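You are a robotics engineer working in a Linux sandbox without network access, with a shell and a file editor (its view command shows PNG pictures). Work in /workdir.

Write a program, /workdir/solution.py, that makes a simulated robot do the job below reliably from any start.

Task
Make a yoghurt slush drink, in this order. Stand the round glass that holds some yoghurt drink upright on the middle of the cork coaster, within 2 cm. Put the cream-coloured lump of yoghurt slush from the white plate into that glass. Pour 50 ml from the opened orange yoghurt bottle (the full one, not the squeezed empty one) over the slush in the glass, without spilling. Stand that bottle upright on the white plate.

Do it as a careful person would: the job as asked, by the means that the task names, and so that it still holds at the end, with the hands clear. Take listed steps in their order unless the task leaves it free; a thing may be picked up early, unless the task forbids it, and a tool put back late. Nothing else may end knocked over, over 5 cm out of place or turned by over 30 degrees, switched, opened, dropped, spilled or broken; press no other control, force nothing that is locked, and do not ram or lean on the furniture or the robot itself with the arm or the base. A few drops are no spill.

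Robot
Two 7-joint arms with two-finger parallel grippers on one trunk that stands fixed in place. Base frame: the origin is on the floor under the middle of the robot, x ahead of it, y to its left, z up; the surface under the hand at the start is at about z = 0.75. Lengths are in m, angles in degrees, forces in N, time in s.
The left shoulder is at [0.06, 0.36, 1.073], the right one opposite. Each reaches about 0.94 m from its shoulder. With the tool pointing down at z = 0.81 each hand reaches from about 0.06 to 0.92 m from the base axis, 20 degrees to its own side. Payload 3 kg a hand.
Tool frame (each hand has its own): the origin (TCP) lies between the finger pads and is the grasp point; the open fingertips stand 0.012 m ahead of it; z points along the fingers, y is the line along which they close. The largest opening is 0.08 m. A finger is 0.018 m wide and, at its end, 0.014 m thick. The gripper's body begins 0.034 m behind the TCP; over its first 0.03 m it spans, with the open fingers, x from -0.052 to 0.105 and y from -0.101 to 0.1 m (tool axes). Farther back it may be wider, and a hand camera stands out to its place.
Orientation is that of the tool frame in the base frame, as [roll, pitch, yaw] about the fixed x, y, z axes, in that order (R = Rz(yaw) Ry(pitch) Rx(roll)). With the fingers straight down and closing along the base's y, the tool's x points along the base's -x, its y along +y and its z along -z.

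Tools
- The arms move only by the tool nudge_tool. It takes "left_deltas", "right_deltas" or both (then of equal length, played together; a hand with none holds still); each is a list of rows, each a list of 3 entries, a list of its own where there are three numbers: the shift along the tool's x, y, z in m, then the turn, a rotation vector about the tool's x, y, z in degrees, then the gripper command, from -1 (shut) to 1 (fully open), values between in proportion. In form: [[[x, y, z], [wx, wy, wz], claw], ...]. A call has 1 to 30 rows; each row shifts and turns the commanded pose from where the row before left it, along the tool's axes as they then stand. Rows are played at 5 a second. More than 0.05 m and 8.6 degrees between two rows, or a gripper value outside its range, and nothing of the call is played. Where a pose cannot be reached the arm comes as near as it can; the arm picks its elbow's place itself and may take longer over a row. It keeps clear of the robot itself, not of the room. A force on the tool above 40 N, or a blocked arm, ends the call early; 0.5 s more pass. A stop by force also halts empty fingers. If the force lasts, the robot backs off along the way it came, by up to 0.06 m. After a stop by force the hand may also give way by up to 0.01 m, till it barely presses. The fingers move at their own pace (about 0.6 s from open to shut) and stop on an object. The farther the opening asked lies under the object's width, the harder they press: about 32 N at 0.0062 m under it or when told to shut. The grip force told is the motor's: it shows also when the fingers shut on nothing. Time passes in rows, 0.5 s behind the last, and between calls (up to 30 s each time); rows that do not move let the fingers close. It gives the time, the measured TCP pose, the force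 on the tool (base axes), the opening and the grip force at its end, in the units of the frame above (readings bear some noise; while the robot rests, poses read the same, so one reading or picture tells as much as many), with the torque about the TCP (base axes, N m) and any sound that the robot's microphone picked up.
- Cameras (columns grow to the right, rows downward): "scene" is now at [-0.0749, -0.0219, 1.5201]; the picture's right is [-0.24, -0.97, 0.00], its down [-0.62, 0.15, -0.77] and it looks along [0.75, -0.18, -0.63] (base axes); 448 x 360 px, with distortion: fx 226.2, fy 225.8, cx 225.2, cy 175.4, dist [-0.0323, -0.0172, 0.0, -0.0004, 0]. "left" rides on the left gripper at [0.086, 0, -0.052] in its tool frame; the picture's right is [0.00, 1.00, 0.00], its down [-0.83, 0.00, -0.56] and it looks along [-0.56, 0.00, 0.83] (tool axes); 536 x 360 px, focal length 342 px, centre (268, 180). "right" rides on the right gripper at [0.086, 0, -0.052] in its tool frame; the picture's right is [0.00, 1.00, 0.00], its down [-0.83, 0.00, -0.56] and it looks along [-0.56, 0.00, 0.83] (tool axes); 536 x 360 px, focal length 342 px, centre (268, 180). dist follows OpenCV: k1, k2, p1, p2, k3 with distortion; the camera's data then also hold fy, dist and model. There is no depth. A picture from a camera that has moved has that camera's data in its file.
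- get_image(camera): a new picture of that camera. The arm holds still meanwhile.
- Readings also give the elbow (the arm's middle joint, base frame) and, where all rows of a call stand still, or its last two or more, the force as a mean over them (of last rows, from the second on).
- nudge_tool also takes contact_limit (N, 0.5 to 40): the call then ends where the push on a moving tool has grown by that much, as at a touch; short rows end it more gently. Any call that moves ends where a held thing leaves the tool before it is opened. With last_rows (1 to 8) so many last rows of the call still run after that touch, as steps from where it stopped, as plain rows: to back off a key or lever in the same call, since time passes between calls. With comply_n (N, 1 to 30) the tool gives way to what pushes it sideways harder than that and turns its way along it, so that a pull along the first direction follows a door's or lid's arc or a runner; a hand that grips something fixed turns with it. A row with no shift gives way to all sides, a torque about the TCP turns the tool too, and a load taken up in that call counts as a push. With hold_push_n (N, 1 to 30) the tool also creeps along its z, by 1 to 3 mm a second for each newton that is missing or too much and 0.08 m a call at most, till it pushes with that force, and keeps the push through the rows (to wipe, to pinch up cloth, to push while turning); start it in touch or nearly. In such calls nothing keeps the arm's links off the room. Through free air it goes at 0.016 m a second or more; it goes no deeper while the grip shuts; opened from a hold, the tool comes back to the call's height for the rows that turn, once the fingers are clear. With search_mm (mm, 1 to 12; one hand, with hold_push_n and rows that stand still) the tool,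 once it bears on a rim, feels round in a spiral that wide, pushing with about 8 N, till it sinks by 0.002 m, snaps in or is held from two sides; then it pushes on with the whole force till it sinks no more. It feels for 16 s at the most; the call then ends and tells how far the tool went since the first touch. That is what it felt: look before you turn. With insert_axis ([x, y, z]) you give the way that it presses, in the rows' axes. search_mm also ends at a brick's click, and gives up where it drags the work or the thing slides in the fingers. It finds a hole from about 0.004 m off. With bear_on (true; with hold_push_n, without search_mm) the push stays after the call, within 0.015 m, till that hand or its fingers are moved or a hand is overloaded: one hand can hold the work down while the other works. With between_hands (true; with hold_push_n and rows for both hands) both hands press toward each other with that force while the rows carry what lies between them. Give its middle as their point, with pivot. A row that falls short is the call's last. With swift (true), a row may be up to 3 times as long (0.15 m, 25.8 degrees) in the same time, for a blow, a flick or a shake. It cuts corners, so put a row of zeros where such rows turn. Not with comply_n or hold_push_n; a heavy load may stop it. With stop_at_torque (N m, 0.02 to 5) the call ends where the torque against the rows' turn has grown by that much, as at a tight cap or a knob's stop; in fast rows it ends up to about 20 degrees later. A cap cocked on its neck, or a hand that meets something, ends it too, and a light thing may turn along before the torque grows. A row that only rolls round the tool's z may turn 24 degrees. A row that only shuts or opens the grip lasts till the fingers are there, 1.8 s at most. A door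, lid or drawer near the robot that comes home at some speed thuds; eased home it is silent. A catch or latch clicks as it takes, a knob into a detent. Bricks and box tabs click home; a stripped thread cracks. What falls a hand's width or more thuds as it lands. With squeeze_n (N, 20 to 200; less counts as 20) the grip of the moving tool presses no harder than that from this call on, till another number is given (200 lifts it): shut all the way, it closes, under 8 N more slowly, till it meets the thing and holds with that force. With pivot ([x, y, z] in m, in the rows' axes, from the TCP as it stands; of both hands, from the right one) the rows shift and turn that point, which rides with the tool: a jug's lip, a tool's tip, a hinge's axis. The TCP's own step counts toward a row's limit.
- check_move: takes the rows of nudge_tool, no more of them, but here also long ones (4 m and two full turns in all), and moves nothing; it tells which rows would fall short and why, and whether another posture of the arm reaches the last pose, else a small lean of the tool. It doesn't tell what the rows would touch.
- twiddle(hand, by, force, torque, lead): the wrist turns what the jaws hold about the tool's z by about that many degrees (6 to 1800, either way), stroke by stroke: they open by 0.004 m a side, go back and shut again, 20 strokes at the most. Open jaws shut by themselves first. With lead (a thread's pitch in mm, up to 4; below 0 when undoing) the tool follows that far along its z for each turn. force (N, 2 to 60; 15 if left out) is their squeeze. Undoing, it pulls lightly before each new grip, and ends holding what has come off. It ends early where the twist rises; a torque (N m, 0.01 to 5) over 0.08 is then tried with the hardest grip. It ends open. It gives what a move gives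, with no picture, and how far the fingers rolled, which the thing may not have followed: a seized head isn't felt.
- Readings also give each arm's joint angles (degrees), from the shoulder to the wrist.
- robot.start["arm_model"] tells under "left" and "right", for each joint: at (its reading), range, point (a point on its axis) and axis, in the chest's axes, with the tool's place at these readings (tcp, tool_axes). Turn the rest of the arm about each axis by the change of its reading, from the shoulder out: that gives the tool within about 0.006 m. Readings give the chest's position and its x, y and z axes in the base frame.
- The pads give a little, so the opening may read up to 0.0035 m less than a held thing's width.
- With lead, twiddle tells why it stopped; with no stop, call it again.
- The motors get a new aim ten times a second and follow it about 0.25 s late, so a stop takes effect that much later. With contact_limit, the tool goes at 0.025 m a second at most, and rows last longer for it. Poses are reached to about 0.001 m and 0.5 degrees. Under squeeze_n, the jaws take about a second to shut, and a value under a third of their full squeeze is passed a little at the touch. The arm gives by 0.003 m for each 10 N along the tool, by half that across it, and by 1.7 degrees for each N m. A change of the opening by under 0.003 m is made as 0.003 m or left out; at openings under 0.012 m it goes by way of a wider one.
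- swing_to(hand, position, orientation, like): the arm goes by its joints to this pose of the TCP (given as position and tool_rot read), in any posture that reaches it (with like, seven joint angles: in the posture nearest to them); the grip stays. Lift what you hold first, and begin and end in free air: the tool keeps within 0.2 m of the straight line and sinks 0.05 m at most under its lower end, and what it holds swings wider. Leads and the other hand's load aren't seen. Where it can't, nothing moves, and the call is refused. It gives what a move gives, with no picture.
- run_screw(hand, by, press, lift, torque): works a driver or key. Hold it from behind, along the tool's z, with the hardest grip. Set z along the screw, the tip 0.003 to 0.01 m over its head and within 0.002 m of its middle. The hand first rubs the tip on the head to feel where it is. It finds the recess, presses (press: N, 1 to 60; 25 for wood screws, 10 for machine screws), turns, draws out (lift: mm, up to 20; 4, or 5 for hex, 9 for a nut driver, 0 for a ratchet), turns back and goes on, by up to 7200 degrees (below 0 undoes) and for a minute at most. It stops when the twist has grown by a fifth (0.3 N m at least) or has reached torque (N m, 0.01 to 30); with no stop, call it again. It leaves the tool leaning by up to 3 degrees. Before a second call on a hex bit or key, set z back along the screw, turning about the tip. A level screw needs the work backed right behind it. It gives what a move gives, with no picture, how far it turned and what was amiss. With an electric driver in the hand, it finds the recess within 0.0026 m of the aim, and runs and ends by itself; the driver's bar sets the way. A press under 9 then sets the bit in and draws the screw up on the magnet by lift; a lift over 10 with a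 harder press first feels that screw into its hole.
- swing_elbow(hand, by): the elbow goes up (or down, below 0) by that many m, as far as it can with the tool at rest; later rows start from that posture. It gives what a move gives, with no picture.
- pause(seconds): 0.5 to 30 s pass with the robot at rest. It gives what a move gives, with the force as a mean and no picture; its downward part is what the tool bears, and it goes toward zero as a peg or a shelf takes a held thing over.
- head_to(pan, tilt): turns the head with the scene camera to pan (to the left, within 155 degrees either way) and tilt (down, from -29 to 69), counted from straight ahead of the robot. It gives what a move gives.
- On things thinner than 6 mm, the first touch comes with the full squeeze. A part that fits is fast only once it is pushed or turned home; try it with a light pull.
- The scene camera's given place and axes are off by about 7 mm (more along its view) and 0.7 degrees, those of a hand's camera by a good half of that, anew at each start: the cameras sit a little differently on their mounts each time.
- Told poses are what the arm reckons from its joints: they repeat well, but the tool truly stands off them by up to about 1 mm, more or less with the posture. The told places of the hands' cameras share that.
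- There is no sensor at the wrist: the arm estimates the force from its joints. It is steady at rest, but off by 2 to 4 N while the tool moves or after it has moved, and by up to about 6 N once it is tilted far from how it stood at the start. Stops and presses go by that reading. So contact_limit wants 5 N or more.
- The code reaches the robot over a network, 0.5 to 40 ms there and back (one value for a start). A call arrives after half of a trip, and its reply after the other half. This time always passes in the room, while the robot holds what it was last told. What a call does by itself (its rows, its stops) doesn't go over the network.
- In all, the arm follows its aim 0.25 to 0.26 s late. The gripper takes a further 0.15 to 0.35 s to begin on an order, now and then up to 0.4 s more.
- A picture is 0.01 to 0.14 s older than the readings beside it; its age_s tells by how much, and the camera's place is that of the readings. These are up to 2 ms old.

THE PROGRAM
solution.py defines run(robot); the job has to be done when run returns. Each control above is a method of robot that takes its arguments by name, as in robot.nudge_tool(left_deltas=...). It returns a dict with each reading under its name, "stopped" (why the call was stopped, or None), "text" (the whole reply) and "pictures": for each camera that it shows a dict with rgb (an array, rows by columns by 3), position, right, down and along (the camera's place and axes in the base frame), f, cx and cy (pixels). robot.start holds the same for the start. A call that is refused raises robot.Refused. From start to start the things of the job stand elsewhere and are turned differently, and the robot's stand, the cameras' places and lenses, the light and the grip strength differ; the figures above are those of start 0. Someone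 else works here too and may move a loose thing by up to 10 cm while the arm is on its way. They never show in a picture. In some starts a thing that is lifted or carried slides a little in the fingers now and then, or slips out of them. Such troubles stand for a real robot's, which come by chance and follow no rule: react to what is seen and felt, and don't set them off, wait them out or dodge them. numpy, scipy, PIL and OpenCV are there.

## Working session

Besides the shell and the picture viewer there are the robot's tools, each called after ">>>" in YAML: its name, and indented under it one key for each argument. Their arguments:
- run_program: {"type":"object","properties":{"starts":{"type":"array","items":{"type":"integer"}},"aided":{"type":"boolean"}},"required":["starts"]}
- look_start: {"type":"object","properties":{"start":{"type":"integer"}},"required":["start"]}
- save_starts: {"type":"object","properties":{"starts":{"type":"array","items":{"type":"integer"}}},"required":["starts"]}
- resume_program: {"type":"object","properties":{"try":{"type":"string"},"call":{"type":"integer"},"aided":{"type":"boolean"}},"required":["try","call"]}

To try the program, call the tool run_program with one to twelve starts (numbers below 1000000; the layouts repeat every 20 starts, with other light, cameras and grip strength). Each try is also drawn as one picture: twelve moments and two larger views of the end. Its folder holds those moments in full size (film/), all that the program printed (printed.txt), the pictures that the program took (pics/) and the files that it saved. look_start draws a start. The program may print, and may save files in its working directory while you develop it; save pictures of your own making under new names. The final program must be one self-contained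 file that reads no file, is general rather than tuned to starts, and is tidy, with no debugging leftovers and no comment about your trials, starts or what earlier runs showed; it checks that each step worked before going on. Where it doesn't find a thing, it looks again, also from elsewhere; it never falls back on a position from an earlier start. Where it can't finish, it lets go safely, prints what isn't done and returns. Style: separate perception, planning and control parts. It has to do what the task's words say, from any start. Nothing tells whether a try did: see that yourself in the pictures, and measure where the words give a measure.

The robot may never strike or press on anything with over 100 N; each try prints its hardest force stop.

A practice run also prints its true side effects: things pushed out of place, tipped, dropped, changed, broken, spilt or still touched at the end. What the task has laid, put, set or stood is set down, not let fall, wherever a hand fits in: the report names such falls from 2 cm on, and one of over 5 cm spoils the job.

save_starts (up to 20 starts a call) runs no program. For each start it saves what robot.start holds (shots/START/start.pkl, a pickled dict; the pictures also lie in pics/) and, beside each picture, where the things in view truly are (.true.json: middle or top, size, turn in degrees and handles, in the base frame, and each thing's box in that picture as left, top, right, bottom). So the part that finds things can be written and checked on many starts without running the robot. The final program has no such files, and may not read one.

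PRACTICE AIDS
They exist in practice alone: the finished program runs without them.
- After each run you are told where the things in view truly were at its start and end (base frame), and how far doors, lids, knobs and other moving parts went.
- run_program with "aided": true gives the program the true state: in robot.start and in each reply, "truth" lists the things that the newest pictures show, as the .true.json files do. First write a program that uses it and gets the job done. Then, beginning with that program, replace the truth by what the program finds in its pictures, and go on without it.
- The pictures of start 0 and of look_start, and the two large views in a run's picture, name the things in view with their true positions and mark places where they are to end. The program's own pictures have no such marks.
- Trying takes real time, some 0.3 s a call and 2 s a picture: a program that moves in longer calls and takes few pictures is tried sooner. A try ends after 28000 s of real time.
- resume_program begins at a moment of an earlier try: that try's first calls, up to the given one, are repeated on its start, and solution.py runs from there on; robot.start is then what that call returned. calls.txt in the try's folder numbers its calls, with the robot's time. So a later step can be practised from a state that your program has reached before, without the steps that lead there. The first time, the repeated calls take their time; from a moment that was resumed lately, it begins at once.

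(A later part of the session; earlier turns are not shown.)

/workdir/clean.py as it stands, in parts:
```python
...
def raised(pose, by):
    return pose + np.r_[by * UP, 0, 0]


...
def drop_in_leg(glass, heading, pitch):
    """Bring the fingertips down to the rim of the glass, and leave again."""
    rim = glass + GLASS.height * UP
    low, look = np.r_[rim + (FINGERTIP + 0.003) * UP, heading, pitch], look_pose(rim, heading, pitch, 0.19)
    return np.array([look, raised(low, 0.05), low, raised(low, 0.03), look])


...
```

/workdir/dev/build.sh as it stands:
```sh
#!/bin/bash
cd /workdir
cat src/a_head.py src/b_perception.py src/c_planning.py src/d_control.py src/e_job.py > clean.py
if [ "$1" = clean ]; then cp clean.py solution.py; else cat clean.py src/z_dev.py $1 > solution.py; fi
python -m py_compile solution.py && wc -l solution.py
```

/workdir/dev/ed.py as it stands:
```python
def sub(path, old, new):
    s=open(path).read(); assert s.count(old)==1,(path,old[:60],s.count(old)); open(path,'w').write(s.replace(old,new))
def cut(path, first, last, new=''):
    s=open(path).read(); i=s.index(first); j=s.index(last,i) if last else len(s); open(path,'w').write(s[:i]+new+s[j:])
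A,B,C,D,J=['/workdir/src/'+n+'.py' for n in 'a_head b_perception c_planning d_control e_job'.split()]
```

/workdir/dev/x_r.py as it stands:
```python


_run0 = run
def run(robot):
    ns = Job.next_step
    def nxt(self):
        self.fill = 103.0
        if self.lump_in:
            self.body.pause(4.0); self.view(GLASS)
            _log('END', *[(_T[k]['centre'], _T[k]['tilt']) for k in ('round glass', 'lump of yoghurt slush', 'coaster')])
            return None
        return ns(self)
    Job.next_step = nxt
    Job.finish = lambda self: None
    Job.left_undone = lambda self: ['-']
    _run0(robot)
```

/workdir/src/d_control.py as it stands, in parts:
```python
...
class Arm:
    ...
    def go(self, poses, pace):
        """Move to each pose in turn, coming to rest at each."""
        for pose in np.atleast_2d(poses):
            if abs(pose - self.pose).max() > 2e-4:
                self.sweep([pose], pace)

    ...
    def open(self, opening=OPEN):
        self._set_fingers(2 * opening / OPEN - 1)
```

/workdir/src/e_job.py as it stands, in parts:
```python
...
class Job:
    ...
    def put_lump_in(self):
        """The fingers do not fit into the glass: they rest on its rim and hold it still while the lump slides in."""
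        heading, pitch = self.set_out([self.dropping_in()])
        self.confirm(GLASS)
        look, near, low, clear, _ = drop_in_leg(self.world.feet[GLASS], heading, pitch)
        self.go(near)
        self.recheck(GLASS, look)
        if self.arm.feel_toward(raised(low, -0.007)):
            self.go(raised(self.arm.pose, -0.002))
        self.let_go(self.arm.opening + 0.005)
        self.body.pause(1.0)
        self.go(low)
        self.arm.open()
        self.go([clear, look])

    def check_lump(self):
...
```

>>> run_program:
  starts: [309,203,113,36]
  aided: true

```text
start 309: the program ran to its end; ended at 136 s after 86 calls; force stops 0; side effects: slush does not stay where it was left; picture: runs/045_start309/film.png
truly, at the start (base frame, m): round glass middle [0.802, -0.059, 0.796], turned -90.0 degrees; coaster middle [0.473, 0.099, 0.753], turned -56.0 degrees; lump of yoghurt slush middle [0.44, -0.13, 0.777], turned -90.0 degrees; opened yoghurt bottle middle [0.661, 0.357, 0.799], turned 57.0 degrees; side plate middle [0.44, -0.13, 0.76], turned -90.0 degrees; green ice cream ball middle [0.581, -0.288, 0.779], turned -50.0 degrees; green ice cream ball middle [0.618, -0.288, 0.779], turned -90.0 degrees; blue ice cream ball middle [0.563, -0.32, 0.779], turned -10.0 degrees; green ice cream ball middle [0.6, -0.295, 0.767], turned 70.0 degrees; blue ice cream ball middle [0.58, -0.308, 0.767], turned 110.0 degrees; blue ice cream ball middle [0.637, -0.321, 0.779], turned -130.0 degrees; small bowl middle [0.6, -0.32, 0.773], turned -90.0 degrees; green ice cream ball middle [0.621, -0.308, 0.767], turned 30.0 degrees; green ice cream ball middle [0.6, -0.32, 0.767], turned -90.0 degrees; green ice cream ball middle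 [0.578, -0.333, 0.767], turned 150.0 degrees; green ice cream ball middle [0.618, -0.352, 0.779], turned -170.0 degrees
truly, at the end (base frame, m): round glass middle [0.475, 0.097, 0.802], turned -59.0 degrees; coaster middle [0.473, 0.099, 0.753], turned -56.0 degrees; lump of yoghurt slush middle [0.48, 0.098, 0.781], turned -109.0 degrees; opened yoghurt bottle middle [0.661, 0.357, 0.799], turned 57.0 degrees; side plate middle [0.44, -0.13, 0.76], turned -90.0 degrees; mug middle [0.52, 0.345, 0.797], turned 110.0 degrees; crumpled foil lid middle [0.701, 0.182, 0.753], turned -38.0 degrees; paper straw middle [0.495, 0.58, 0.858], turned 145.0 degrees; paper straw middle [0.523, 0.531, 0.858], turned -84.0 degrees; foil lid of the white yoghurt bottle middle [0.829, 0.06, 0.846]; paper straw middle [0.535, 0.535, 0.858], turned -50.0 degrees; paper straw middle [0.542, 0.582, 0.858], turned 48.0 degrees; paper straw middle [0.548, 0.571, 0.858], turned 15.0 degrees; paper straw middle [0.55, 0.557, 0.858], turned -14.0 degrees; lid middle [0.685, 0.55, 0.981], turned -78.0 degrees; white yoghurt bottle middle [0.826, 0.059, 0.799], turned 110.0 degrees
truly, parts that move: syrup pump slides from 0 (shut) to 13 (open) mm: -0 at the start, -0 to -0 on the way, -0 at the end
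Not done: -.

start 203: the program ran to its end; ended at 134 s after 88 calls; force stops 0; side effects: none; picture: runs/045_start203/film.png
truly, at the start (base frame, m): round glass middle [0.852, -0.109, 0.796], turned -90.0 degrees; coaster middle [0.746, 0.036, 0.753], turned 170.0 degrees; lump of yoghurt slush middle [0.49, -0.18, 0.777], turned -90.0 degrees; opened yoghurt bottle middle [0.514, 0.131, 0.799], turned 5.0 degrees; side plate middle [0.49, -0.18, 0.76], turned -90.0 degrees; blue ice cream ball middle [0.613, -0.37, 0.779], turned -10.0 degrees; green ice cream ball middle [0.631, -0.338, 0.779], turned -50.0 degrees; blue ice cream ball middle [0.63, -0.358, 0.767], turned 110.0 degrees; mug middle [0.57, 0.295, 0.797], turned 110.0 degrees; green ice cream ball middle [0.628, -0.383, 0.767], turned 150.0 degrees; green ice cream ball middle [0.668, -0.338, 0.779], turned -90.0 degrees; small bowl middle [0.65, -0.37, 0.773], turned -90.0 degrees; green ice cream ball middle [0.65, -0.345, 0.767], turned 70.0 degrees; bar spoon middle [0.525, -0.46, 0.754], turned 88.0 degrees; green ice cream ball middle [0.65, -0.37, 0.767], turned -90.0 degrees; green ice cream ball middle [0.668, -0.402, 0.779], turned -170.0 degrees
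truly, at the end (base frame, m): round glass middle [0.75, 0.037, 0.802], turned -73.0 degrees; coaster middle [0.748, 0.034, 0.753], turned 170.0 degrees; lump of yoghurt slush middle [0.745, 0.032, 0.782], turned -92.0 degrees; opened yoghurt bottle middle [0.514, 0.131, 0.799], turned 5.0 degrees; side plate middle [0.49, -0.18, 0.76], turned -90.0 degrees; foil lid of the white yoghurt bottle middle [0.879, 0.01, 0.846]; foil lid of the dark blue yoghurt bottle middle [0.909, -0.048, 0.846]; white yoghurt bottle middle [0.876, 0.009, 0.799], turned 110.0 degrees; foil lid of the frosted yoghurt bottle middle [0.939, -0.001, 0.846]; crumpled foil lid middle [0.751, 0.132, 0.753], turned -38.0 degrees; dark blue yoghurt bottle middle [0.906, -0.048, 0.799], turned 99.0 degrees; syrup pump middle [0.918, 0.245, 0.959], slid to -0.0 (shut 0.0, open 0.013); frosted yoghurt bottle middle [0.936, -0.001, 0.799], turned 100.0 degrees; vanilla syrup bottle middle [0.935, 0.245, 0.838], turned -90.0 degrees; mug middle [0.57, 0.295, 0.797], turned 110.0 degrees; paper straw middle [0.545, 0.53, 0.858], turned 145.0 degrees
truly, parts that move: syrup pump slides from 0 (shut) to 13 (open) mm: -0 at the start, -0 to -0 on the way, -0 at the end; cold key of the frother slides from 0 (shut) to 2 (open) mm: -0 at the start, -0 to -0 on the way, -0 at the end
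Not done: -.

start 113: the program ran to its end; ended at 137 s after 86 calls; force stops 0; side effects: none; picture: runs/045_start113/film.png
truly, at the start (base frame, m): round glass middle [0.802, -0.109, 0.796], turned -90.0 degrees; coaster middle [0.557, 0.023, 0.753], turned 174.0 degrees; lump of yoghurt slush middle [0.44, -0.18, 0.777], turned -90.0 degrees; opened yoghurt bottle middle [0.695, 0.401, 0.799], turned -83.0 degrees; side plate middle [0.44, -0.18, 0.76], turned -90.0 degrees; syrup pump middle [0.868, 0.245, 0.959], slid to -0.0 (shut 0.0, open 0.013); green ice cream ball middle [0.581, -0.338, 0.779], turned -50.0 degrees; mug middle [0.52, 0.295, 0.797], turned 110.0 degrees; blue ice cream ball middle [0.563, -0.37, 0.779], turned -10.0 degrees; green ice cream ball middle [0.618, -0.338, 0.779], turned -90.0 degrees; blue ice cream ball middle [0.58, -0.358, 0.767], turned 110.0 degrees; crumpled foil lid middle [0.701, 0.132, 0.753], turned -38.0 degrees; green ice cream ball middle [0.6, -0.345, 0.767], turned 70.0 degrees; small bowl middle [0.6, -0.37, 0.773], turned -90.0 degrees; blue ice cream ball middle [0.637, -0.371, 0.779], turned -130.0 degrees; green ice cream ball middle [0.578, -0.383, 0.767], turned 150.0 degrees
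truly, at the end (base frame, m): round glass middle [0.556, 0.019, 0.802], turned -75.0 degrees; coaster middle [0.557, 0.023, 0.753], turned 174.0 degrees; lump of yoghurt slush middle [0.549, 0.018, 0.782], turned -14.0 degrees; opened yoghurt bottle middle [0.695, 0.401, 0.799], turned -83.0 degrees; side plate middle [0.44, -0.18, 0.76], turned -90.0 degrees; foil lid of the white yoghurt bottle middle [0.829, 0.01, 0.846]; crumpled foil lid middle [0.701, 0.132, 0.753], turned -38.0 degrees; white yoghurt bottle middle [0.826, 0.009, 0.799], turned 110.0 degrees; foil lid of the dark blue yoghurt bottle middle [0.859, -0.048, 0.846]; foil lid of the frosted yoghurt bottle middle [0.889, -0.001, 0.846]; dark blue yoghurt bottle middle [0.856, -0.048, 0.799], turned 99.0 degrees; mug middle [0.52, 0.295, 0.797], turned 110.0 degrees; paper straw middle [0.495, 0.53, 0.858], turned 145.0 degrees; frosted yoghurt bottle middle [0.886, -0.002, 0.799], turned 100.0 degrees; syrup pump middle [0.868, 0.245, 0.959], slid to -0.0 (shut 0.0, open 0.013); paper straw middle [0.523, 0.481, 0.858], turned -84.0 degrees
truly, parts that move: syrup pump slides from 0 (shut) to 13 (open) mm: -0 at the start, -0 to -0 on the way, -0 at the end
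Not done: -.

start 36: the program ran to its end; ended at 130 s after 86 calls; force stops 0; side effects: none; picture: runs/045_start36/film.png
truly, at the start (base frame, m): round glass middle [0.802, -0.109, 0.796], turned -90.0 degrees; coaster middle [0.633, -0.148, 0.753], turned 30.0 degrees; lump of yoghurt slush middle [0.44, -0.18, 0.777], turned -90.0 degrees; opened yoghurt bottle middle [0.674, 0.394, 0.799], turned -175.0 degrees; side plate middle [0.44, -0.18, 0.76], turned -90.0 degrees; mug middle [0.52, 0.295, 0.797], turned 110.0 degrees; crumpled foil lid middle [0.701, 0.132, 0.753], turned -38.0 degrees; green ice cream ball middle [0.581, -0.338, 0.779], turned -50.0 degrees; blue ice cream ball middle [0.563, -0.37, 0.779], turned -10.0 degrees; tall glass middle [0.54, 0.4, 0.825], turned -90.0 degrees; green ice cream ball middle [0.618, -0.338, 0.779], turned -90.0 degrees; blue ice cream ball middle [0.58, -0.358, 0.767], turned 110.0 degrees; small bowl middle [0.6, -0.37, 0.773], turned -90.0 degrees; blue ice cream ball middle [0.637, -0.371, 0.779], turned -130.0 degrees; green ice cream ball middle [0.6, -0.345, 0.767], turned 70.0 degrees; green ice cream ball middle [0.618, -0.402, 0.779], turned -170.0 degrees
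truly, at the end (base frame, m): round glass middle [0.635, -0.151, 0.802], turned -89.0 degrees; coaster middle [0.633, -0.148, 0.753], turned 30.0 degrees; lump of yoghurt slush middle [0.636, -0.145, 0.782], turned 176.0 degrees; opened yoghurt bottle middle [0.674, 0.394, 0.799], turned -175.0 degrees; side plate middle [0.44, -0.18, 0.76], turned -90.0 degrees; foil lid of the dark blue yoghurt bottle middle [0.859, -0.048, 0.846]; small bowl middle [0.6, -0.37, 0.773], turned -90.0 degrees; foil lid of the white yoghurt bottle middle [0.829, 0.01, 0.846]; dark blue yoghurt bottle middle [0.856, -0.048, 0.799], turned 99.0 degrees; white yoghurt bottle middle [0.826, 0.009, 0.799], turned 110.0 degrees; foil lid of the frosted yoghurt bottle middle [0.889, -0.001, 0.846]; frosted yoghurt bottle middle [0.886, -0.001, 0.799], turned 100.0 degrees; paper straw middle [0.495, 0.53, 0.858], turned 145.0 degrees; squeezed yoghurt bottle middle [0.882, -0.338, 0.769], turned 170.0 degrees; paper straw middle [0.542, 0.532, 0.858], turned 48.0 degrees; paper straw middle [0.548, 0.521, 0.858], turned 15.0 degrees
truly, parts that move: syrup pump slides from 0 (shut) to 13 (open) mm: -0 at the start, -0 to -0 on the way, -0 at the end; blender drive turns from 0 (shut) to 180 (open) degrees: -0 at the start, -0 to -0 on the way, -0 at the end
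Not done: -.
```

```bash
cd /workdir && for s in 309 203 113 36; do echo == $s; tail -16 runs/045_start$s/log.txt | grep -v 'plans\|PLAN' | sed 's/ q \[[^]]*\]//' | cut -c1-150; done
```

```text
== 309
  p25 spot glass 0.012 (1.0, array([0.473, 0.097, 0.756]), array([-0.7, -0.9]))
    t119.4 r n29 [0.4736, 0.0979, 0.8602] w 0.0569 F [1.6, -2.1, 1.7] stopped in row 29 (right hand): the force on the tool changed by as much as was 
    t120.2 r n1 [0.474, 0.0974, 0.8601] w 0.0569 F [1.3, -2.1, 4.6] 
    t122.1 r n3 [0.4738, 0.0976, 0.8603] w 0.0619 F [1.7, -2.6, -0.8] 
    t125.4 r n1 [0.4728, 0.0973, 0.8604] w 0.0619 F [1.6, -1.8, 0.8] 
    t127.0 r n3 [0.4727, 0.0973, 0.8604] w 0.0801 F [1.9, -1.9, -0.2] 
    t129.1 r n3 [0.474, 0.097, 0.8933] w 0.0801 F [1.1, -0.3, -1.1] 
    t130.5 r n4 [0.4745, 0.094, 0.9637] w 0.0801 F [1.1, -2.0, -0.6] 
    t131.8 r n3 [0.4803, 0.0707, 1.0069] w 0.0801 F [0.5, -2.6, 1.3] 
  p26 spot glass 0.015 (1.0, array([0.475, 0.097, 0.756]), array([ 0.3, -1.1]))
MEASURE p26 shows_slush True
END ([0.475, 0.097, 0.802], 0) ([0.48, 0.097, 0.781], 1) ([0.473, 0.099, 0.753], 0)
== 203
  p25 spot glass 0.012 (1.0, array([0.748, 0.037, 0.756]), array([0.3, 0.4]))
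    t117.2 r n29 [0.7489, 0.0382, 0.8607] w 0.0567 F [-1.0, 1.5, 1.5] stopped in row 29 (right hand): the force on the tool changed by as much as was 
    t118.0 r n1 [0.749, 0.0383, 0.8607] w 0.0567 F [-1.3, 1.3, 4.1] 
    t119.9 r n3 [0.7489, 0.0384, 0.8607] w 0.0618 F [-0.9, 2.5, 0.8] 
    t123.1 r n1 [0.748, 0.0371, 0.8607] w 0.0618 F [-1.0, 1.0, 2.4] 
    t124.6 r n3 [0.7478, 0.0374, 0.8607] w 0.0797 F [-0.7, 1.0, -0.5] 
    t126.8 r n3 [0.7487, 0.0372, 0.893] w 0.0797 F [0.5, 1.1, -0.2] 
    t128.1 r n4 [0.7445, 0.0363, 0.9635] w 0.0797 F [-0.4, 1.2, 0.1] 
    t129.3 r n3 [0.7248, 0.0232, 1.0069] w 0.0797 F [-0.4, 2.4, 0.1] 
  p26 spot glass 0.015 (1.0, array([0.75 , 0.037, 0.756]), array([0.3, 0.4]))
MEASURE p26 shows_slush True
END ([0.75, 0.037, 0.802], 0) ([0.745, 0.032, 0.782], 2) ([0.748, 0.034, 0.753], 0)
== 113
  p25 spot glass 0.012 (1.0, array([0.554, 0.022, 0.756]), array([-1.3,  1.3]))
    t119.7 r n29 [0.553, 0.022, 0.8608] w 0.0565 F [-0.9, 1.5, 0.7] stopped in row 29 (right hand): the force on the tool changed by as much as was as
    t120.4 r n1 [0.553, 0.0215, 0.8607] w 0.0565 F [-1.7, 2.2, 2.6] 
    t122.2 r n3 [0.553, 0.0216, 0.8608] w 0.0616 F [-1.5, 1.3, -0.5] 
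    t125.5 r n1 [0.553, 0.0216, 0.8608] w 0.0616 F [-1.5, 1.3, -0.7] 
    t127.0 r n3 [0.553, 0.0216, 0.8608] w 0.0796 F [-1.6, 1.4, -0.2] 
    t129.2 r n3 [0.5533, 0.0217, 0.8927] w 0.0796 F [-0.5, 1.3, -0.2] 
    t130.6 r n4 [0.5568, 0.0183, 0.9642] w 0.0796 F [-0.8, 1.0, 0.4] 
    t131.9 r n3 [0.5717, 0.0026, 1.0074] w 0.0796 F [-0.2, 1.1, -0.2] 
  p26 spot glass 0.015 (1.0, array([0.553, 0.02 , 0.756]), array([-3. ,  0.6]))
MEASURE p26 shows_slush True
END ([0.556, 0.019, 0.802], 0) ([0.549, 0.016, 0.782], 3) ([0.557, 0.023, 0.753], 0)
== 36
  p25 spot glass 0.012 (1.0, array([ 0.634, -0.15 ,  0.756]), array([ 0.1, -0.7]))
    t113.8 r n29 [0.6345, -0.1496, 0.8606] w 0.0568 F [1.3, -0.8, 2.9] stopped in row 29 (right hand): the force on the tool changed by as much as was
    t114.5 r n1 [0.6342, -0.1495, 0.8605] w 0.0568 F [-0.5, -1.9, 6.4] 
    t116.4 r n3 [0.6342, -0.1495, 0.8606] w 0.0618 F [-0.4, -2.0, 2.5] 
    t119.6 r n1 [0.633, -0.1493, 0.8606] w 0.0618 F [-0.4, -0.6, 1.8] 
    t121.1 r n3 [0.633, -0.1493, 0.8606] w 0.0799 F [-0.4, -0.5, 1.8] 
    t123.2 r n3 [0.6337, -0.1497, 0.8936] w 0.0799 F [1.1, -0.6, 1.3] 
    t124.5 r n4 [0.6352, -0.1531, 0.963] w 0.0799 F [0.5, 1.0, 1.4] 
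    t125.8 r n3 [0.6407, -0.1758, 1.0069] w 0.0799 F [-0.8, 0.3, 1.3] 
  p26 spot glass 0.015 (0.97, array([ 0.633, -0.151,  0.756]), array([-0.6, -0.5]))
MEASURE p26 shows_slush True
END ([0.635, -0.151, 0.802], 0) ([0.636, -0.145, 0.782], 6) ([0.633, -0.148, 0.753], 0)
```

```bash
cd /workdir && cat > /tmp/e3.py <<'EOF'
import sys; sys.path.insert(0,'dev')
from ed import *
sub(J,'''            self.go(raised(self.arm.pose, -0.002))
''','''            self.go(raised(self.arm.pose, -0.003))
''')
sub(J,'''        self.go(low)
        self.arm.open()
        self.go([clear, look])
''','''        self.go(clear)
        self.arm.open()
        self.go(look)
''')
sub(C,'low, raised(low, 0.03), look])','low, raised(low, 0.01), look])')
EOF
python /tmp/e3.py && dev/build.sh dev/x_r.py
```

```text
1545 solution.py
```

>>> run_program:
  starts: [0,33,312,313,314,315,316,317,318,319]
  aided: true

```text
start 0: the program ran to its end; ended at 134 s after 85 calls; force stops 0; side effects: none; picture: runs/046_start0/film.png
truly, at the start (base frame, m): round glass middle [0.852, -0.159, 0.796], turned -90.0 degrees; coaster middle [0.58, 0.002, 0.753], turned 48.0 degrees; lump of yoghurt slush middle [0.49, -0.23, 0.777], turned -90.0 degrees; opened yoghurt bottle middle [0.754, 0.256, 0.799], turned -10.0 degrees; side plate middle [0.49, -0.23, 0.76], turned -90.0 degrees; green ice cream ball middle [0.631, -0.388, 0.779], turned -50.0 degrees; blue ice cream ball middle [0.613, -0.42, 0.779], turned -10.0 degrees; green ice cream ball middle [0.668, -0.388, 0.779], turned -90.0 degrees; blue ice cream ball middle [0.63, -0.408, 0.767], turned 110.0 degrees; green ice cream ball middle [0.65, -0.395, 0.767], turned 70.0 degrees; small bowl middle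 [0.65, -0.42, 0.773], turned -90.0 degrees; green ice cream ball middle [0.628, -0.433, 0.767], turned 150.0 degrees; green ice cream ball middle [0.65, -0.42, 0.767], turned -90.0 degrees; blue ice cream ball middle [0.687, -0.421, 0.779], turned -130.0 degrees; mug middle [0.57, 0.245, 0.797], turned 110.0 degrees; green ice cream ball middle [0.671, -0.408, 0.767], turned 30.0 degrees
truly, at the end (base frame, m): round glass middle [0.579, 0.001, 0.802], turned -60.0 degrees; coaster middle [0.58, 0.002, 0.753], turned 48.0 degrees; lump of yoghurt slush middle [0.575, -0.003, 0.782], turned -78.0 degrees; opened yoghurt bottle middle [0.754, 0.256, 0.799], turned -10.0 degrees; side plate middle [0.49, -0.23, 0.76], turned -90.0 degrees; crumpled foil lid middle [0.751, 0.082, 0.753], turned -38.0 degrees; mug middle [0.57, 0.245, 0.797], turned 110.0 degrees; foil lid of the white yoghurt bottle middle [0.879, -0.04, 0.846]; white yoghurt bottle middle [0.876, -0.041, 0.799], turned 110.0 degrees; foil lid of the dark blue yoghurt bottle middle [0.909, -0.098, 0.846]; paper straw middle [0.545, 0.48, 0.858], turned 145.0 degrees; dark blue yoghurt bottle middle [0.906, -0.098, 0.799], turned 99.0 degrees; foil lid of the frosted yoghurt bottle middle [0.939, -0.051, 0.846]; syrup pump middle [0.918, 0.195, 0.959], slid to -0.0 (shut 0.0, open 0.013); tall glass middle [0.59, 0.35, 0.825], turned -90.0 degrees; paper straw middle [0.592, 0.482, 0.858], turned 48.0 degrees
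truly, parts that move: syrup pump slides from 0 (shut) to 13 (open) mm: -0 at the start, -0 to -0 on the way, -0 at the end
Not done: -.

start 33: the program ran to its end; ended at 135 s after 85 calls; force stops 0; side effects: none; picture: runs/046_start33/film.png
truly, at the start (base frame, m): round glass middle [0.802, -0.109, 0.796], turned -90.0 degrees; coaster middle [0.557, 0.023, 0.753], turned 174.0 degrees; lump of yoghurt slush middle [0.44, -0.18, 0.777], turned -90.0 degrees; opened yoghurt bottle middle [0.695, 0.401, 0.799], turned -83.0 degrees; side plate middle [0.44, -0.18, 0.76], turned -90.0 degrees; lid middle [0.685, 0.5, 0.981], turned -78.0 degrees; syrup pump middle [0.868, 0.245, 0.959], slid to -0.0 (shut 0.0, open 0.013); green ice cream ball middle [0.581, -0.338, 0.779], turned -50.0 degrees; blue ice cream ball middle [0.563, -0.37, 0.779], turned -10.0 degrees; green ice cream ball middle [0.618, -0.338, 0.779], turned -90.0 degrees; blue ice cream ball middle [0.637, -0.371, 0.779], turned -130.0 degrees; blue ice cream ball middle [0.58, -0.358, 0.767], turned 110.0 degrees; green ice cream ball middle [0.6, -0.345, 0.767], turned 70.0 degrees; small bowl middle [0.6, -0.37, 0.773], turned -90.0 degrees; green ice cream ball middle [0.618, -0.402, 0.779], turned -170.0 degrees; green ice cream ball middle [0.6, -0.37, 0.767], turned -90.0 degrees
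truly, at the end (base frame, m): round glass middle [0.558, 0.021, 0.802], turned -74.0 degrees; coaster middle [0.557, 0.023, 0.753], turned 174.0 degrees; lump of yoghurt slush middle [0.565, 0.023, 0.782], turned -15.0 degrees; opened yoghurt bottle middle [0.695, 0.401, 0.799], turned -83.0 degrees; side plate middle [0.44, -0.18, 0.76], turned -90.0 degrees; foil lid of the white yoghurt bottle middle [0.829, 0.01, 0.846]; crumpled foil lid middle [0.701, 0.132, 0.753], turned -38.0 degrees; white yoghurt bottle middle [0.826, 0.009, 0.799], turned 110.0 degrees; foil lid of the dark blue yoghurt bottle middle [0.859, -0.048, 0.846]; foil lid of the frosted yoghurt bottle middle [0.889, -0.001, 0.846]; dark blue yoghurt bottle middle [0.856, -0.048, 0.799], turned 99.0 degrees; mug middle [0.52, 0.295, 0.797], turned 110.0 degrees; paper straw middle [0.495, 0.53, 0.858], turned 145.0 degrees; frosted yoghurt bottle middle [0.886, -0.001, 0.799], turned 100.0 degrees; syrup pump middle [0.868, 0.245, 0.959], slid to -0.0 (shut 0.0, open 0.013); paper straw middle [0.522, 0.481, 0.858], turned -84.0 degrees
truly, parts that move: syrup pump slides from 0 (shut) to 13 (open) mm: -0 at the start, -0 to -0 on the way, -0 at the end
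Not done: -.

start 312: the program ran to its end; ended at 136 s after 85 calls; force stops 0; side effects: none; picture: runs/046_start312/film.png
truly, at the start (base frame, m): round glass middle [0.802, -0.109, 0.796], turned -90.0 degrees; coaster middle [0.4, 0.115, 0.753], turned 80.0 degrees; lump of yoghurt slush middle [0.44, -0.18, 0.777], turned -90.0 degrees; opened yoghurt bottle middle [0.623, 0.208, 0.799], turned -136.0 degrees; side plate middle [0.44, -0.18, 0.76], turned -90.0 degrees; mug middle [0.52, 0.295, 0.797], turned 110.0 degrees; tall glass middle [0.54, 0.4, 0.825], turned -90.0 degrees; green ice cream ball middle [0.581, -0.338, 0.779], turned -50.0 degrees; green ice cream ball middle [0.618, -0.338, 0.779], turned -90.0 degrees; blue ice cream ball middle [0.563, -0.37, 0.779], turned -10.0 degrees; green ice cream ball middle [0.6, -0.345, 0.767], turned 70.0 degrees; blue ice cream ball middle [0.58, -0.358, 0.767], turned 110.0 degrees; blue ice cream ball middle [0.637, -0.371, 0.779], turned -130.0 degrees; small bowl middle [0.6, -0.37, 0.773], turned -90.0 degrees; paper straw middle [0.522, 0.481, 0.858], turned -84.0 degrees; green ice cream ball middle [0.621, -0.358, 0.767], turned 30.0 degrees
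truly, at the end (base frame, m): round glass middle [0.399, 0.113, 0.802], turned -45.0 degrees; coaster middle [0.4, 0.115, 0.753], turned 80.0 degrees; lump of yoghurt slush middle [0.401, 0.115, 0.782], turned -64.0 degrees; opened yoghurt bottle middle [0.623, 0.208, 0.799], turned -136.0 degrees; side plate middle [0.44, -0.18, 0.76], turned -90.0 degrees; mug middle [0.52, 0.295, 0.797], turned 110.0 degrees; paper straw middle [0.495, 0.53, 0.858], turned 145.0 degrees; crumpled foil lid middle [0.701, 0.132, 0.753], turned -38.0 degrees; tall glass middle [0.54, 0.4, 0.825], turned -90.0 degrees; paper straw middle [0.522, 0.481, 0.858], turned -84.0 degrees; paper straw middle [0.542, 0.532, 0.858], turned 48.0 degrees; paper straw middle [0.548, 0.521, 0.858], turned 15.0 degrees; paper straw middle [0.55, 0.507, 0.858], turned -14.0 degrees; lid middle [0.685, 0.5, 0.981], turned -78.0 degrees; pint glass middle [0.519, 0.511, 0.825], turned -90.0 degrees; foil lid of the white yoghurt bottle middle [0.829, 0.01, 0.846]
truly, parts that move: syrup pump slides from 0 (shut) to 13 (open) mm: -0 at the start, -0 to -0 on the way, -0 at the end
Not done: -.

start 313: the program ran to its end; ended at 134 s after 85 calls; force stops 0; side effects: slush does not stay where it was left; picture: runs/046_start313/film.png
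truly, at the start (base frame, m): round glass middle [0.802, -0.109, 0.796], turned -90.0 degrees; coaster middle [0.557, 0.023, 0.753], turned 174.0 degrees; lump of yoghurt slush middle [0.44, -0.18, 0.777], turned -90.0 degrees; opened yoghurt bottle middle [0.695, 0.401, 0.799], turned -83.0 degrees; side plate middle [0.44, -0.18, 0.76], turned -90.0 degrees; syrup pump middle [0.868, 0.245, 0.959], slid to -0.0 (shut 0.0, open 0.013); green ice cream ball middle [0.581, -0.338, 0.779], turned -50.0 degrees; green ice cream ball middle [0.618, -0.338, 0.779], turned -90.0 degrees; mug middle [0.52, 0.295, 0.797], turned 110.0 degrees; blue ice cream ball middle [0.563, -0.37, 0.779], turned -10.0 degrees; blue ice cream ball middle [0.637, -0.371, 0.779], turned -130.0 degrees; green ice cream ball middle [0.6, -0.345, 0.767], turned 70.0 degrees; blue ice cream ball middle [0.58, -0.358, 0.767], turned 110.0 degrees; small bowl middle [0.6, -0.37, 0.773], turned -90.0 degrees; green ice cream ball middle [0.621, -0.358, 0.767], turned 30.0 degrees; green ice cream ball middle [0.6, -0.37, 0.767], turned -90.0 degrees
truly, at the end (base frame, m): round glass middle [0.561, 0.023, 0.802], turned -75.0 degrees; coaster middle [0.557, 0.023, 0.753], turned 174.0 degrees; lump of yoghurt slush middle [0.562, 0.02, 0.782], turned -2.0 degrees; opened yoghurt bottle middle [0.695, 0.401, 0.799], turned -83.0 degrees; side plate middle [0.44, -0.18, 0.76], turned -90.0 degrees; foil lid of the white yoghurt bottle middle [0.829, 0.01, 0.846]; crumpled foil lid middle [0.701, 0.132, 0.753], turned -38.0 degrees; white yoghurt bottle middle [0.826, 0.009, 0.799], turned 110.0 degrees; foil lid of the dark blue yoghurt bottle middle [0.859, -0.048, 0.846]; foil lid of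 the frosted yoghurt bottle middle [0.889, -0.001, 0.846]; dark blue yoghurt bottle middle [0.856, -0.048, 0.799], turned 99.0 degrees; mug middle [0.52, 0.295, 0.797], turned 110.0 degrees; paper straw middle [0.495, 0.53, 0.858], turned 145.0 degrees; frosted yoghurt bottle middle [0.886, -0.002, 0.799], turned 100.0 degrees; syrup pump middle [0.868, 0.245, 0.959], slid to -0.0 (shut 0.0, open 0.013); paper straw middle [0.523, 0.481, 0.858], turned -84.0 degrees
truly, parts that move: syrup pump slides from 0 (shut) to 13 (open) mm: -0 at the start, -0 to -0 on the way, -0 at the end
Not done: -.

start 314: the program ran to its end; ended at 192 s after 133 calls; force stops 0; side effects: none; picture: runs/046_start314/film.png
truly, at the start (base frame, m): round glass middle [0.852, -0.059, 0.796], turned -90.0 degrees; coaster middle [0.413, 0.154, 0.753], turned 119.0 degrees; lump of yoghurt slush middle [0.49, -0.13, 0.777], turned -90.0 degrees; opened yoghurt bottle middle [0.743, 0.312, 0.799], turned 60.0 degrees; side plate middle [0.49, -0.13, 0.76], turned -90.0 degrees; syrup pump middle [0.918, 0.295, 0.959], slid to -0.0 (shut 0.0, open 0.013); green ice cream ball middle [0.631, -0.288, 0.779], turned -50.0 degrees; mug middle [0.57, 0.345, 0.797], turned 110.0 degrees; green ice cream ball middle [0.668, -0.288, 0.779], turned -90.0 degrees; blue ice cream ball middle [0.613, -0.32, 0.779], turned -10.0 degrees; green ice cream ball middle [0.65, -0.295, 0.767], turned 70.0 degrees; blue ice cream ball middle [0.63, -0.308, 0.767], turned 110.0 degrees; blue ice cream ball middle [0.687, -0.321, 0.779], turned -130.0 degrees; small bowl middle [0.65, -0.32, 0.773], turned -90.0 degrees; green ice cream ball middle [0.671, -0.308, 0.767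], turned 30.0 degrees; green ice cream ball middle [0.65, -0.321, 0.767], turned -90.0 degrees
truly, at the end (base frame, m): round glass middle [0.412, 0.153, 0.802], turned -57.0 degrees; coaster middle [0.412, 0.155, 0.753], turned 119.0 degrees; lump of yoghurt slush middle [0.411, 0.151, 0.783], turned 25.0 degrees; opened yoghurt bottle middle [0.743, 0.312, 0.799], turned 60.0 degrees; side plate middle [0.49, -0.13, 0.76], turned -90.0 degrees; mug middle [0.57, 0.345, 0.797], turned 110.0 degrees; tall glass middle [0.59, 0.45, 0.825], turned -90.0 degrees; crumpled foil lid middle [0.751, 0.182, 0.753], turned -38.0 degrees; paper straw middle [0.592, 0.582, 0.858], turned 48.0 degrees; pint glass middle [0.57, 0.561, 0.825], turned -90.0 degrees
truly, parts that move: syrup pump slides from 0 (shut) to 13 (open) mm: -0 at the start, -0 to -0 on the way, -0 at the end
Trying again: the right arm did not get through a move (stopped in row 9 (right hand): the held thing left the tool; the commanded pose is now the measured one).
Trying again: the right arm did not get through a move (stopped in row 7 (right hand): the held thing left the tool; the commanded pose is now the measured one).
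Not done: -.

start 315: the program ran to its end; ended at 135 s after 85 calls; force stops 0; side effects: none; picture: runs/046_start315/film.png
truly, at the start (base frame, m): round glass middle [0.802, -0.109, 0.796], turned -90.0 degrees; coaster middle [0.67, -0.095, 0.753], turned 168.0 degrees; lump of yoghurt slush middle [0.44, -0.18, 0.777], turned -90.0 degrees; opened yoghurt bottle middle [0.623, 0.116, 0.799], turned -16.0 degrees; side plate middle [0.44, -0.18, 0.76], turned -90.0 degrees; syrup pump middle [0.868, 0.245, 0.959], slid to -0.0 (shut 0.0, open 0.013); foil lid of the white yoghurt bottle middle [0.829, 0.01, 0.846]; crumpled foil lid middle [0.701, 0.132, 0.753], turned -38.0 degrees; mug middle [0.52, 0.295, 0.797], turned 110.0 degrees; white yoghurt bottle middle [0.826, 0.009, 0.799], turned 110.0 degrees; foil lid of the frosted yoghurt bottle middle [0.889, -0.001, 0.846]; foil lid of the dark blue yoghurt bottle middle [0.859, -0.048, 0.846]; vanilla syrup bottle middle [0.885, 0.245, 0.838], turned -90.0 degrees; lid middle [0.685, 0.5, 0.981], turned -78.0 degrees; green ice cream ball middle [0.581, -0.338, 0.779], turned -50.0 degrees; blue ice cream ball middle [0.563, -0.37, 0.779], turned -10.0 degrees
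truly, at the end (base frame, m): round glass middle [0.672, -0.096, 0.802], turned -90.0 degrees; coaster middle [0.67, -0.095, 0.753], turned 168.0 degrees; lump of yoghurt slush middle [0.674, -0.094, 0.779], turned -5.0 degrees; opened yoghurt bottle middle [0.623, 0.116, 0.799], turned -16.0 degrees; side plate middle [0.44, -0.18, 0.76], turned -90.0 degrees; foil lid of the dark blue yoghurt bottle middle [0.859, -0.048, 0.846]; foil lid of the white yoghurt bottle middle [0.829, 0.01, 0.846]; dark blue yoghurt bottle middle [0.856, -0.048, 0.799], turned 99.0 degrees; white yoghurt bottle middle [0.826, 0.009, 0.799], turned 110.0 degrees; foil lid of the frosted yoghurt bottle middle [0.889, -0.001, 0.846]; frosted yoghurt bottle middle [0.886, -0.002, 0.799], turned 100.0 degrees; small bowl middle [0.6, -0.37, 0.773], turned -90.0 degrees; crumpled foil lid middle [0.701, 0.132, 0.753], turned -38.0 degrees; paper straw middle [0.495, 0.53, 0.858], turned 145.0 degrees; squeezed yoghurt bottle middle [0.882, -0.339, 0.769], turned 170.0 degrees; paper straw middle [0.523, 0.481, 0.858], turned -84.0 degrees
truly, parts that move: syrup pump slides from 0 (shut) to 13 (open) mm: -0 at the start, -0 to -0 on the way, -0 at the end
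Not done: -.

start 316: the program ran to its end; ended at 136 s after 85 calls; force stops 0; side effects: none; picture: runs/046_start316/film.png
truly, at the start (base frame, m): round glass middle [0.802, -0.109, 0.796], turned -90.0 degrees; coaster middle [0.633, -0.148, 0.753], turned 30.0 degrees; lump of yoghurt slush middle [0.44, -0.18, 0.777], turned -90.0 degrees; opened yoghurt bottle middle [0.674, 0.394, 0.799], turned -175.0 degrees; side plate middle [0.44, -0.18, 0.76], turned -90.0 degrees; syrup pump middle [0.868, 0.245, 0.959], slid to -0.0 (shut 0.0, open 0.013); green ice cream ball middle [0.581, -0.338, 0.779], turned -50.0 degrees; blue ice cream ball middle [0.563, -0.37, 0.779], turned -10.0 degrees; green ice cream ball middle [0.618, -0.338, 0.779], turned -90.0 degrees; blue ice cream ball middle [0.58, -0.358, 0.767], turned 110.0 degrees; green ice cream ball middle [0.6, -0.345, 0.767], turned 70.0 degrees; green ice cream ball middle [0.578, -0.383, 0.767], turned 150.0 degrees; small bowl middle [0.6, -0.37, 0.773], turned -90.0 degrees; green ice cream ball middle [0.6, -0.37, 0.767], turned -90.0 degrees; green ice cream ball middle [0.621, -0.358, 0.767], turned 30.0 degrees; blue ice cream ball middle [0.637, -0.371, 0.779], turned -130.0 degrees
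truly, at the end (base frame, m): round glass middle [0.635, -0.15, 0.802], turned -90.0 degrees; coaster middle [0.633, -0.148, 0.753], turned 30.0 degrees; lump of yoghurt slush middle [0.634, -0.146, 0.783], turned -90.0 degrees; opened yoghurt bottle middle [0.674, 0.394, 0.799], turned -175.0 degrees; side plate middle [0.44, -0.18, 0.76], turned -90.0 degrees; foil lid of the white yoghurt bottle middle [0.829, 0.01, 0.846]; foil lid of the dark blue yoghurt bottle middle [0.859, -0.048, 0.846]; green ice cream ball middle [0.618, -0.338, 0.779], turned -90.0 degrees; green ice cream ball middle [0.581, -0.338, 0.779], turned -50.0 degrees; white yoghurt bottle middle [0.826, 0.009, 0.799], turned 110.0 degrees; dark blue yoghurt bottle middle [0.856, -0.048, 0.799], turned 99.0 degrees; green ice cream ball middle [0.6, -0.345, 0.767], turned 70.0 degrees; green ice cream ball middle [0.621, -0.358, 0.767], turned 30.0 degrees; blue ice cream ball middle [0.637, -0.371, 0.779], turned -130.0 degrees; foil lid of the frosted yoghurt bottle middle [0.889, -0.001, 0.846]; blue ice cream ball middle [0.58, -0.358, 0.767], turned 110.0 degrees
truly, parts that move: syrup pump slides from 0 (shut) to 13 (open) mm: -0 at the start, -0 to -0 on the way, -0 at the end
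Not done: -.

start 317: the program ran to its end; ended at 132 s after 85 calls; force stops 0; side effects: none; picture: runs/046_start317/film.png
truly, at the start (base frame, m): round glass middle [0.852, -0.209, 0.796], turned -90.0 degrees; coaster middle [0.382, -0.084, 0.753], turned -61.0 degrees; lump of yoghurt slush middle [0.49, -0.28, 0.777], turned -90.0 degrees; opened yoghurt bottle middle [0.706, 0.15, 0.799], turned 74.0 degrees; side plate middle [0.49, -0.28, 0.76], turned -90.0 degrees; green ice cream ball middle [0.631, -0.438, 0.779], turned -50.0 degrees; blue ice cream ball middle [0.613, -0.47, 0.779], turned -10.0 degrees; mug middle [0.57, 0.195, 0.797], turned 110.0 degrees; blue ice cream ball middle [0.63, -0.458, 0.767], turned 110.0 degrees; green ice cream ball middle [0.668, -0.438, 0.779], turned -90.0 degrees; green ice cream ball middle [0.65, -0.445, 0.767], turned 70.0 degrees; green ice cream ball middle [0.628, -0.483, 0.767], turned 150.0 degrees; bar spoon middle [0.525, -0.56, 0.754], turned 88.0 degrees; small bowl middle [0.65, -0.47, 0.773], turned -90.0 degrees; green ice cream ball middle [0.65, -0.471, 0.767], turned -90.0 degrees; green ice cream ball middle [0.671, -0.458, 0.767], turned 30.0 degrees
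truly, at the end (base frame, m): round glass middle [0.383, -0.087, 0.802], turned -15.0 degrees; coaster middle [0.382, -0.084, 0.753], turned -61.0 degrees; lump of yoghurt slush middle [0.379, -0.093, 0.779], turned -53.0 degrees; opened yoghurt bottle middle [0.706, 0.15, 0.799], turned 74.0 degrees; side plate middle [0.49, -0.28, 0.76], turned -90.0 degrees; mug middle [0.57, 0.195, 0.797], turned 110.0 degrees; paper straw middle [0.545, 0.43, 0.858], turned 145.0 degrees; paper straw middle [0.552, 0.436, 0.858], turned 134.0 degrees; paper straw middle [0.592, 0.432, 0.858], turned 48.0 degrees; crumpled foil lid middle [0.751, 0.032, 0.753], turned -38.0 degrees; paper straw middle [0.598, 0.421, 0.858], turned 15.0 degrees; paper straw middle [0.573, 0.381, 0.858], turned -84.0 degrees; paper straw middle [0.6, 0.407, 0.858], turned -14.0 degrees; paper straw middle [0.585, 0.385, 0.858], turned -50.0 degrees; paper straw middle [0.597, 0.398, 0.858], turned -26.0 degrees; paper straw middle [0.592, 0.391, 0.858], turned -37.0 degrees
truly, parts that move: syrup pump slides from 0 (shut) to 13 (open) mm: -0 at the start, -0 to -0 on the way, -0 at the end
Not done: -.

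start 318: the program ran to its end; ended at 167 s after 110 calls; force stops 0; side effects: none; picture: runs/046_start318/film.png
truly, at the start (base frame, m): round glass middle [0.802, -0.009, 0.796], turned -90.0 degrees; coaster middle [0.296, 0.117, 0.753], turned 84.0 degrees; lump of yoghurt slush middle [0.44, -0.08, 0.777], turned -90.0 degrees; opened yoghurt bottle middle [0.519, 0.135, 0.799], turned -91.0 degrees; side plate middle [0.44, -0.08, 0.76], turned -90.0 degrees; green ice cream ball middle [0.618, -0.302, 0.779], turned -170.0 degrees; blue ice cream ball middle [0.637, -0.271, 0.779], turned -130.0 degrees; blue ice cream ball middle [0.563, -0.27, 0.779], turned -10.0 degrees; green ice cream ball middle [0.618, -0.238, 0.779], turned -90.0 degrees; green ice cream ball middle [0.581, -0.238, 0.779], turned -50.0 degrees; small bowl middle [0.6, -0.27, 0.773], turned -90.0 degrees; green ice cream ball middle [0.599, -0.295, 0.767], turned -50.0 degrees; blue ice cream ball middle [0.621, -0.282, 0.767], turned -10.0 degrees; green ice cream ball middle [0.6, -0.27, 0.767], turned -90.0 degrees; green ice cream ball middle [0.578, -0.283, 0.767], turned 150.0 degrees; green ice cream ball middle [0.621, -0.258, 0.767], turned 30.0 degrees
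truly, at the end (base frame, m): round glass middle [0.297, 0.114, 0.802], turned 57.0 degrees; coaster middle [0.296, 0.117, 0.753], turned 84.0 degrees; lump of yoghurt slush middle [0.292, 0.109, 0.782], turned -47.0 degrees; opened yoghurt bottle middle [0.519, 0.135, 0.799], turned -91.0 degrees; side plate middle [0.44, -0.08, 0.76], turned -90.0 degrees; paper straw middle [0.495, 0.63, 0.858], turned 145.0 degrees; paper straw middle [0.522, 0.581, 0.858], turned -84.0 degrees; paper straw middle [0.535, 0.585, 0.858], turned -50.0 degrees; lid middle [0.685, 0.6, 0.981], turned -78.0 degrees; paper straw middle [0.542, 0.632, 0.858], turned 48.0 degrees; paper straw middle [0.55, 0.607, 0.858], turned -14.0 degrees; mug middle [0.52, 0.395, 0.797], turned 110.0 degrees; paper straw middle [0.548, 0.621, 0.858], turned 15.0 degrees; pint glass middle [0.519, 0.611, 0.825], turned -90.0 degrees; tall glass middle [0.54, 0.5, 0.825], turned -90.0 degrees
truly, parts that move: syrup pump slides from 0 (shut) to 13 (open) mm: -0 at the start, -0 to -0 on the way, -0 at the end
Trying again: the right arm did not get through a move (stopped in row 5 (right hand): the held thing left the tool; the commanded pose is now the measured one).
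Not done: -.

start 319: the program ran to its end; ended at 137 s after 86 calls; force stops 0; side effects: none; picture: runs/046_start319/film.png
truly, at the start (base frame, m): round glass middle [0.852, -0.059, 0.796], turned -90.0 degrees; coaster middle [0.489, 0.14, 0.753], turned -69.0 degrees; lump of yoghurt slush middle [0.49, -0.13, 0.777], turned -90.0 degrees; opened yoghurt bottle middle [0.833, 0.157, 0.799], turned -69.0 degrees; side plate middle [0.49, -0.13, 0.76], turned -90.0 degrees; mug middle [0.57, 0.345, 0.797], turned 110.0 degrees; green ice cream ball middle [0.631, -0.288, 0.779], turned -50.0 degrees; syrup pump middle [0.918, 0.295, 0.959], slid to -0.0 (shut 0.0, open 0.013); blue ice cream ball middle [0.613, -0.32, 0.779], turned -10.0 degrees; green ice cream ball middle [0.668, -0.288, 0.779], turned -90.0 degrees; green ice cream ball middle [0.668, -0.352, 0.779], turned -170.0 degrees; blue ice cream ball middle [0.687, -0.321, 0.779], turned -130.0 degrees; blue ice cream ball middle [0.63, -0.308, 0.767], turned 110.0 degrees; small bowl middle [0.65, -0.32, 0.773], turned -90.0 degrees; green ice cream ball middle [0.628, -0.333, 0.767], turned 150.0 degrees; green ice cream ball middle [0.65, -0.295, 0.767], turned 70.0 degrees
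truly, at the end (base frame, m): round glass middle [0.487, 0.143, 0.802], turned -57.0 degrees; coaster middle [0.489, 0.14, 0.753], turned -69.0 degrees; lump of yoghurt slush middle [0.487, 0.14, 0.783], turned -73.0 degrees; opened yoghurt bottle middle [0.833, 0.157, 0.799], turned -69.0 degrees; side plate middle [0.49, -0.13, 0.76], turned -90.0 degrees; mug middle [0.57, 0.345, 0.797], turned 110.0 degrees; crumpled foil lid middle [0.751, 0.182, 0.753], turned -38.0 degrees; tall glass middle [0.59, 0.45, 0.825], turned -90.0 degrees; paper straw middle [0.545, 0.58, 0.858], turned 145.0 degrees; foil lid of the white yoghurt bottle middle [0.879, 0.06, 0.846]; paper straw middle [0.592, 0.582, 0.858], turned 48.0 degrees; paper straw middle [0.598, 0.571, 0.858], turned 15.0 degrees; paper straw middle [0.6, 0.557, 0.858], turned -14.0 degrees; syrup pump middle [0.918, 0.295, 0.959], slid to -0.0 (shut 0.0, open 0.013); white yoghurt bottle middle [0.876, 0.059, 0.799], turned 110.0 degrees; lid middle [0.735, 0.55, 0.981], turned -78.0 degrees
truly, parts that move: syrup pump slides from 0 (shut) to 13 (open) mm: -0 at the start, -0 to -0 on the way, -0 at the end
Not done: -.
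```

```bash
cd /workdir && grep -h END runs/046*/log.txt; awk '/spot lump/{f=1} f' runs/046_start314/log.txt | grep -v '  plans' | sed 's/ q \[[^]]*\]//' | cut -c1-175 | head -90
```

```text
END ([0.579, 0.001, 0.802], 0) ([0.575, -0.003, 0.782], 3) ([0.58, 0.002, 0.753], 0)
END ([0.399, 0.113, 0.802], 0) ([0.401, 0.115, 0.782], 3) ([0.4, 0.115, 0.753], 0)
END ([0.561, 0.023, 0.802], 0) ([0.561, 0.02, 0.782], 4) ([0.557, 0.023, 0.753], 0)
END ([0.412, 0.153, 0.802], 0) ([0.411, 0.151, 0.783], 7) ([0.412, 0.155, 0.753], 0)
END ([0.672, -0.096, 0.802], 0) ([0.674, -0.094, 0.779], 165) ([0.67, -0.095, 0.753], 0)
END ([0.635, -0.15, 0.802], 0) ([0.635, -0.146, 0.783], 4) ([0.633, -0.148, 0.753], 0)
END ([0.383, -0.087, 0.802], 0) ([0.379, -0.093, 0.779], 151) ([0.382, -0.084, 0.753], 0)
END ([0.297, 0.114, 0.802], 0) ([0.292, 0.109, 0.782], 3) ([0.296, 0.117, 0.753], 0)
END ([0.487, 0.143, 0.802], 0) ([0.487, 0.141, 0.783], 7) ([0.489, 0.14, 0.753], 0)
END ([0.558, 0.021, 0.802], 0) ([0.565, 0.022, 0.782], 5) ([0.557, 0.023, 0.753], 0)
  p30 spot lump of slush 0.015 (1.0, array([ 0.487, -0.131,  0.756]), array([-3. , -0.8]))
    t156.0 r n5 [0.4873, -0.1305, 0.8296] w 0.08 F [0.5, 0.2, -0.1] 
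  p31 spot lump of slush 0.012 (0.93, array([ 0.488, -0.132,  0.756]), array([-2.1, -1.8]))
    t159.2 r n13 [0.4872, -0.131, 0.7819] w 0.08 F [0.3, 0.6, 1.0] 
    t161.3 r n3 [0.4872, -0.131, 0.782] w 0.0569 F [0.4, 0.7, 1.2] 
    t163.8 r n5 [0.4869, -0.1312, 0.8219] w 0.0569 F [0.8, 0.6, -0.6] 
PLAN right (0.13, [[-45.0, 90.0]], 'z', array([0.822, 0.963, 0.963])) 06:43:38
    t168.2 r n19 [0.413, 0.1515, 0.9632] w 0.0567 F [0.0, 0.6, -0.4] 
  p32 spot glass 0.015 (1.0, array([0.409, 0.153, 0.756]), array([-1.9, -1.1]))
    t169.8 r n5 [0.4094, 0.1525, 0.9129] w 0.0567 F [0.7, 0.5, -0.4] 
  p33 spot glass 0.012 (1.0, array([0.409, 0.153, 0.756]), array([-1.7, -0.7]))
    t176.3 r n29 [0.4098, 0.1523, 0.8606] w 0.0567 F [0.7, 0.8, 1.1] stopped in row 29 (right hand): the force on the tool changed by as much as was asked; the commanded pose 
    t177.2 r n2 [0.4094, 0.1531, 0.8602] w 0.0567 F [0.5, 0.1, 5.1] 
    t179.2 r n3 [0.4095, 0.1529, 0.8603] w 0.0617 F [-1.3, 1.6, 0.3] 
    t182.6 r n2 [0.4086, 0.1532, 0.8702] w 0.0617 F [-0.2, 1.3, -0.3] 
    t183.9 r n3 [0.4086, 0.153, 0.8698] w 0.0797 F [0.3, 0.8, -0.7] 
    t186.3 r n4 [0.4113, 0.1506, 0.9642] w 0.0797 F [0.6, 1.2, -0.2] 
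PLAN right (0.01, [[-45.0, 90.0]], 'z', array([0.963, 1.008, 1.008])) 06:45:16
    t187.5 r n3 [0.4285, 0.1335, 1.007] w 0.0797 F [0.3, 1.4, 0.2] 
  p34 spot glass 0.015 (1.0, array([0.409, 0.152, 0.756]), array([-2.1, -1.3]))
MEASURE p34 shows_slush True
END ([0.412, 0.153, 0.802], 0) ([0.411, 0.151, 0.783], 7) ([0.412, 0.155, 0.753], 0)
```

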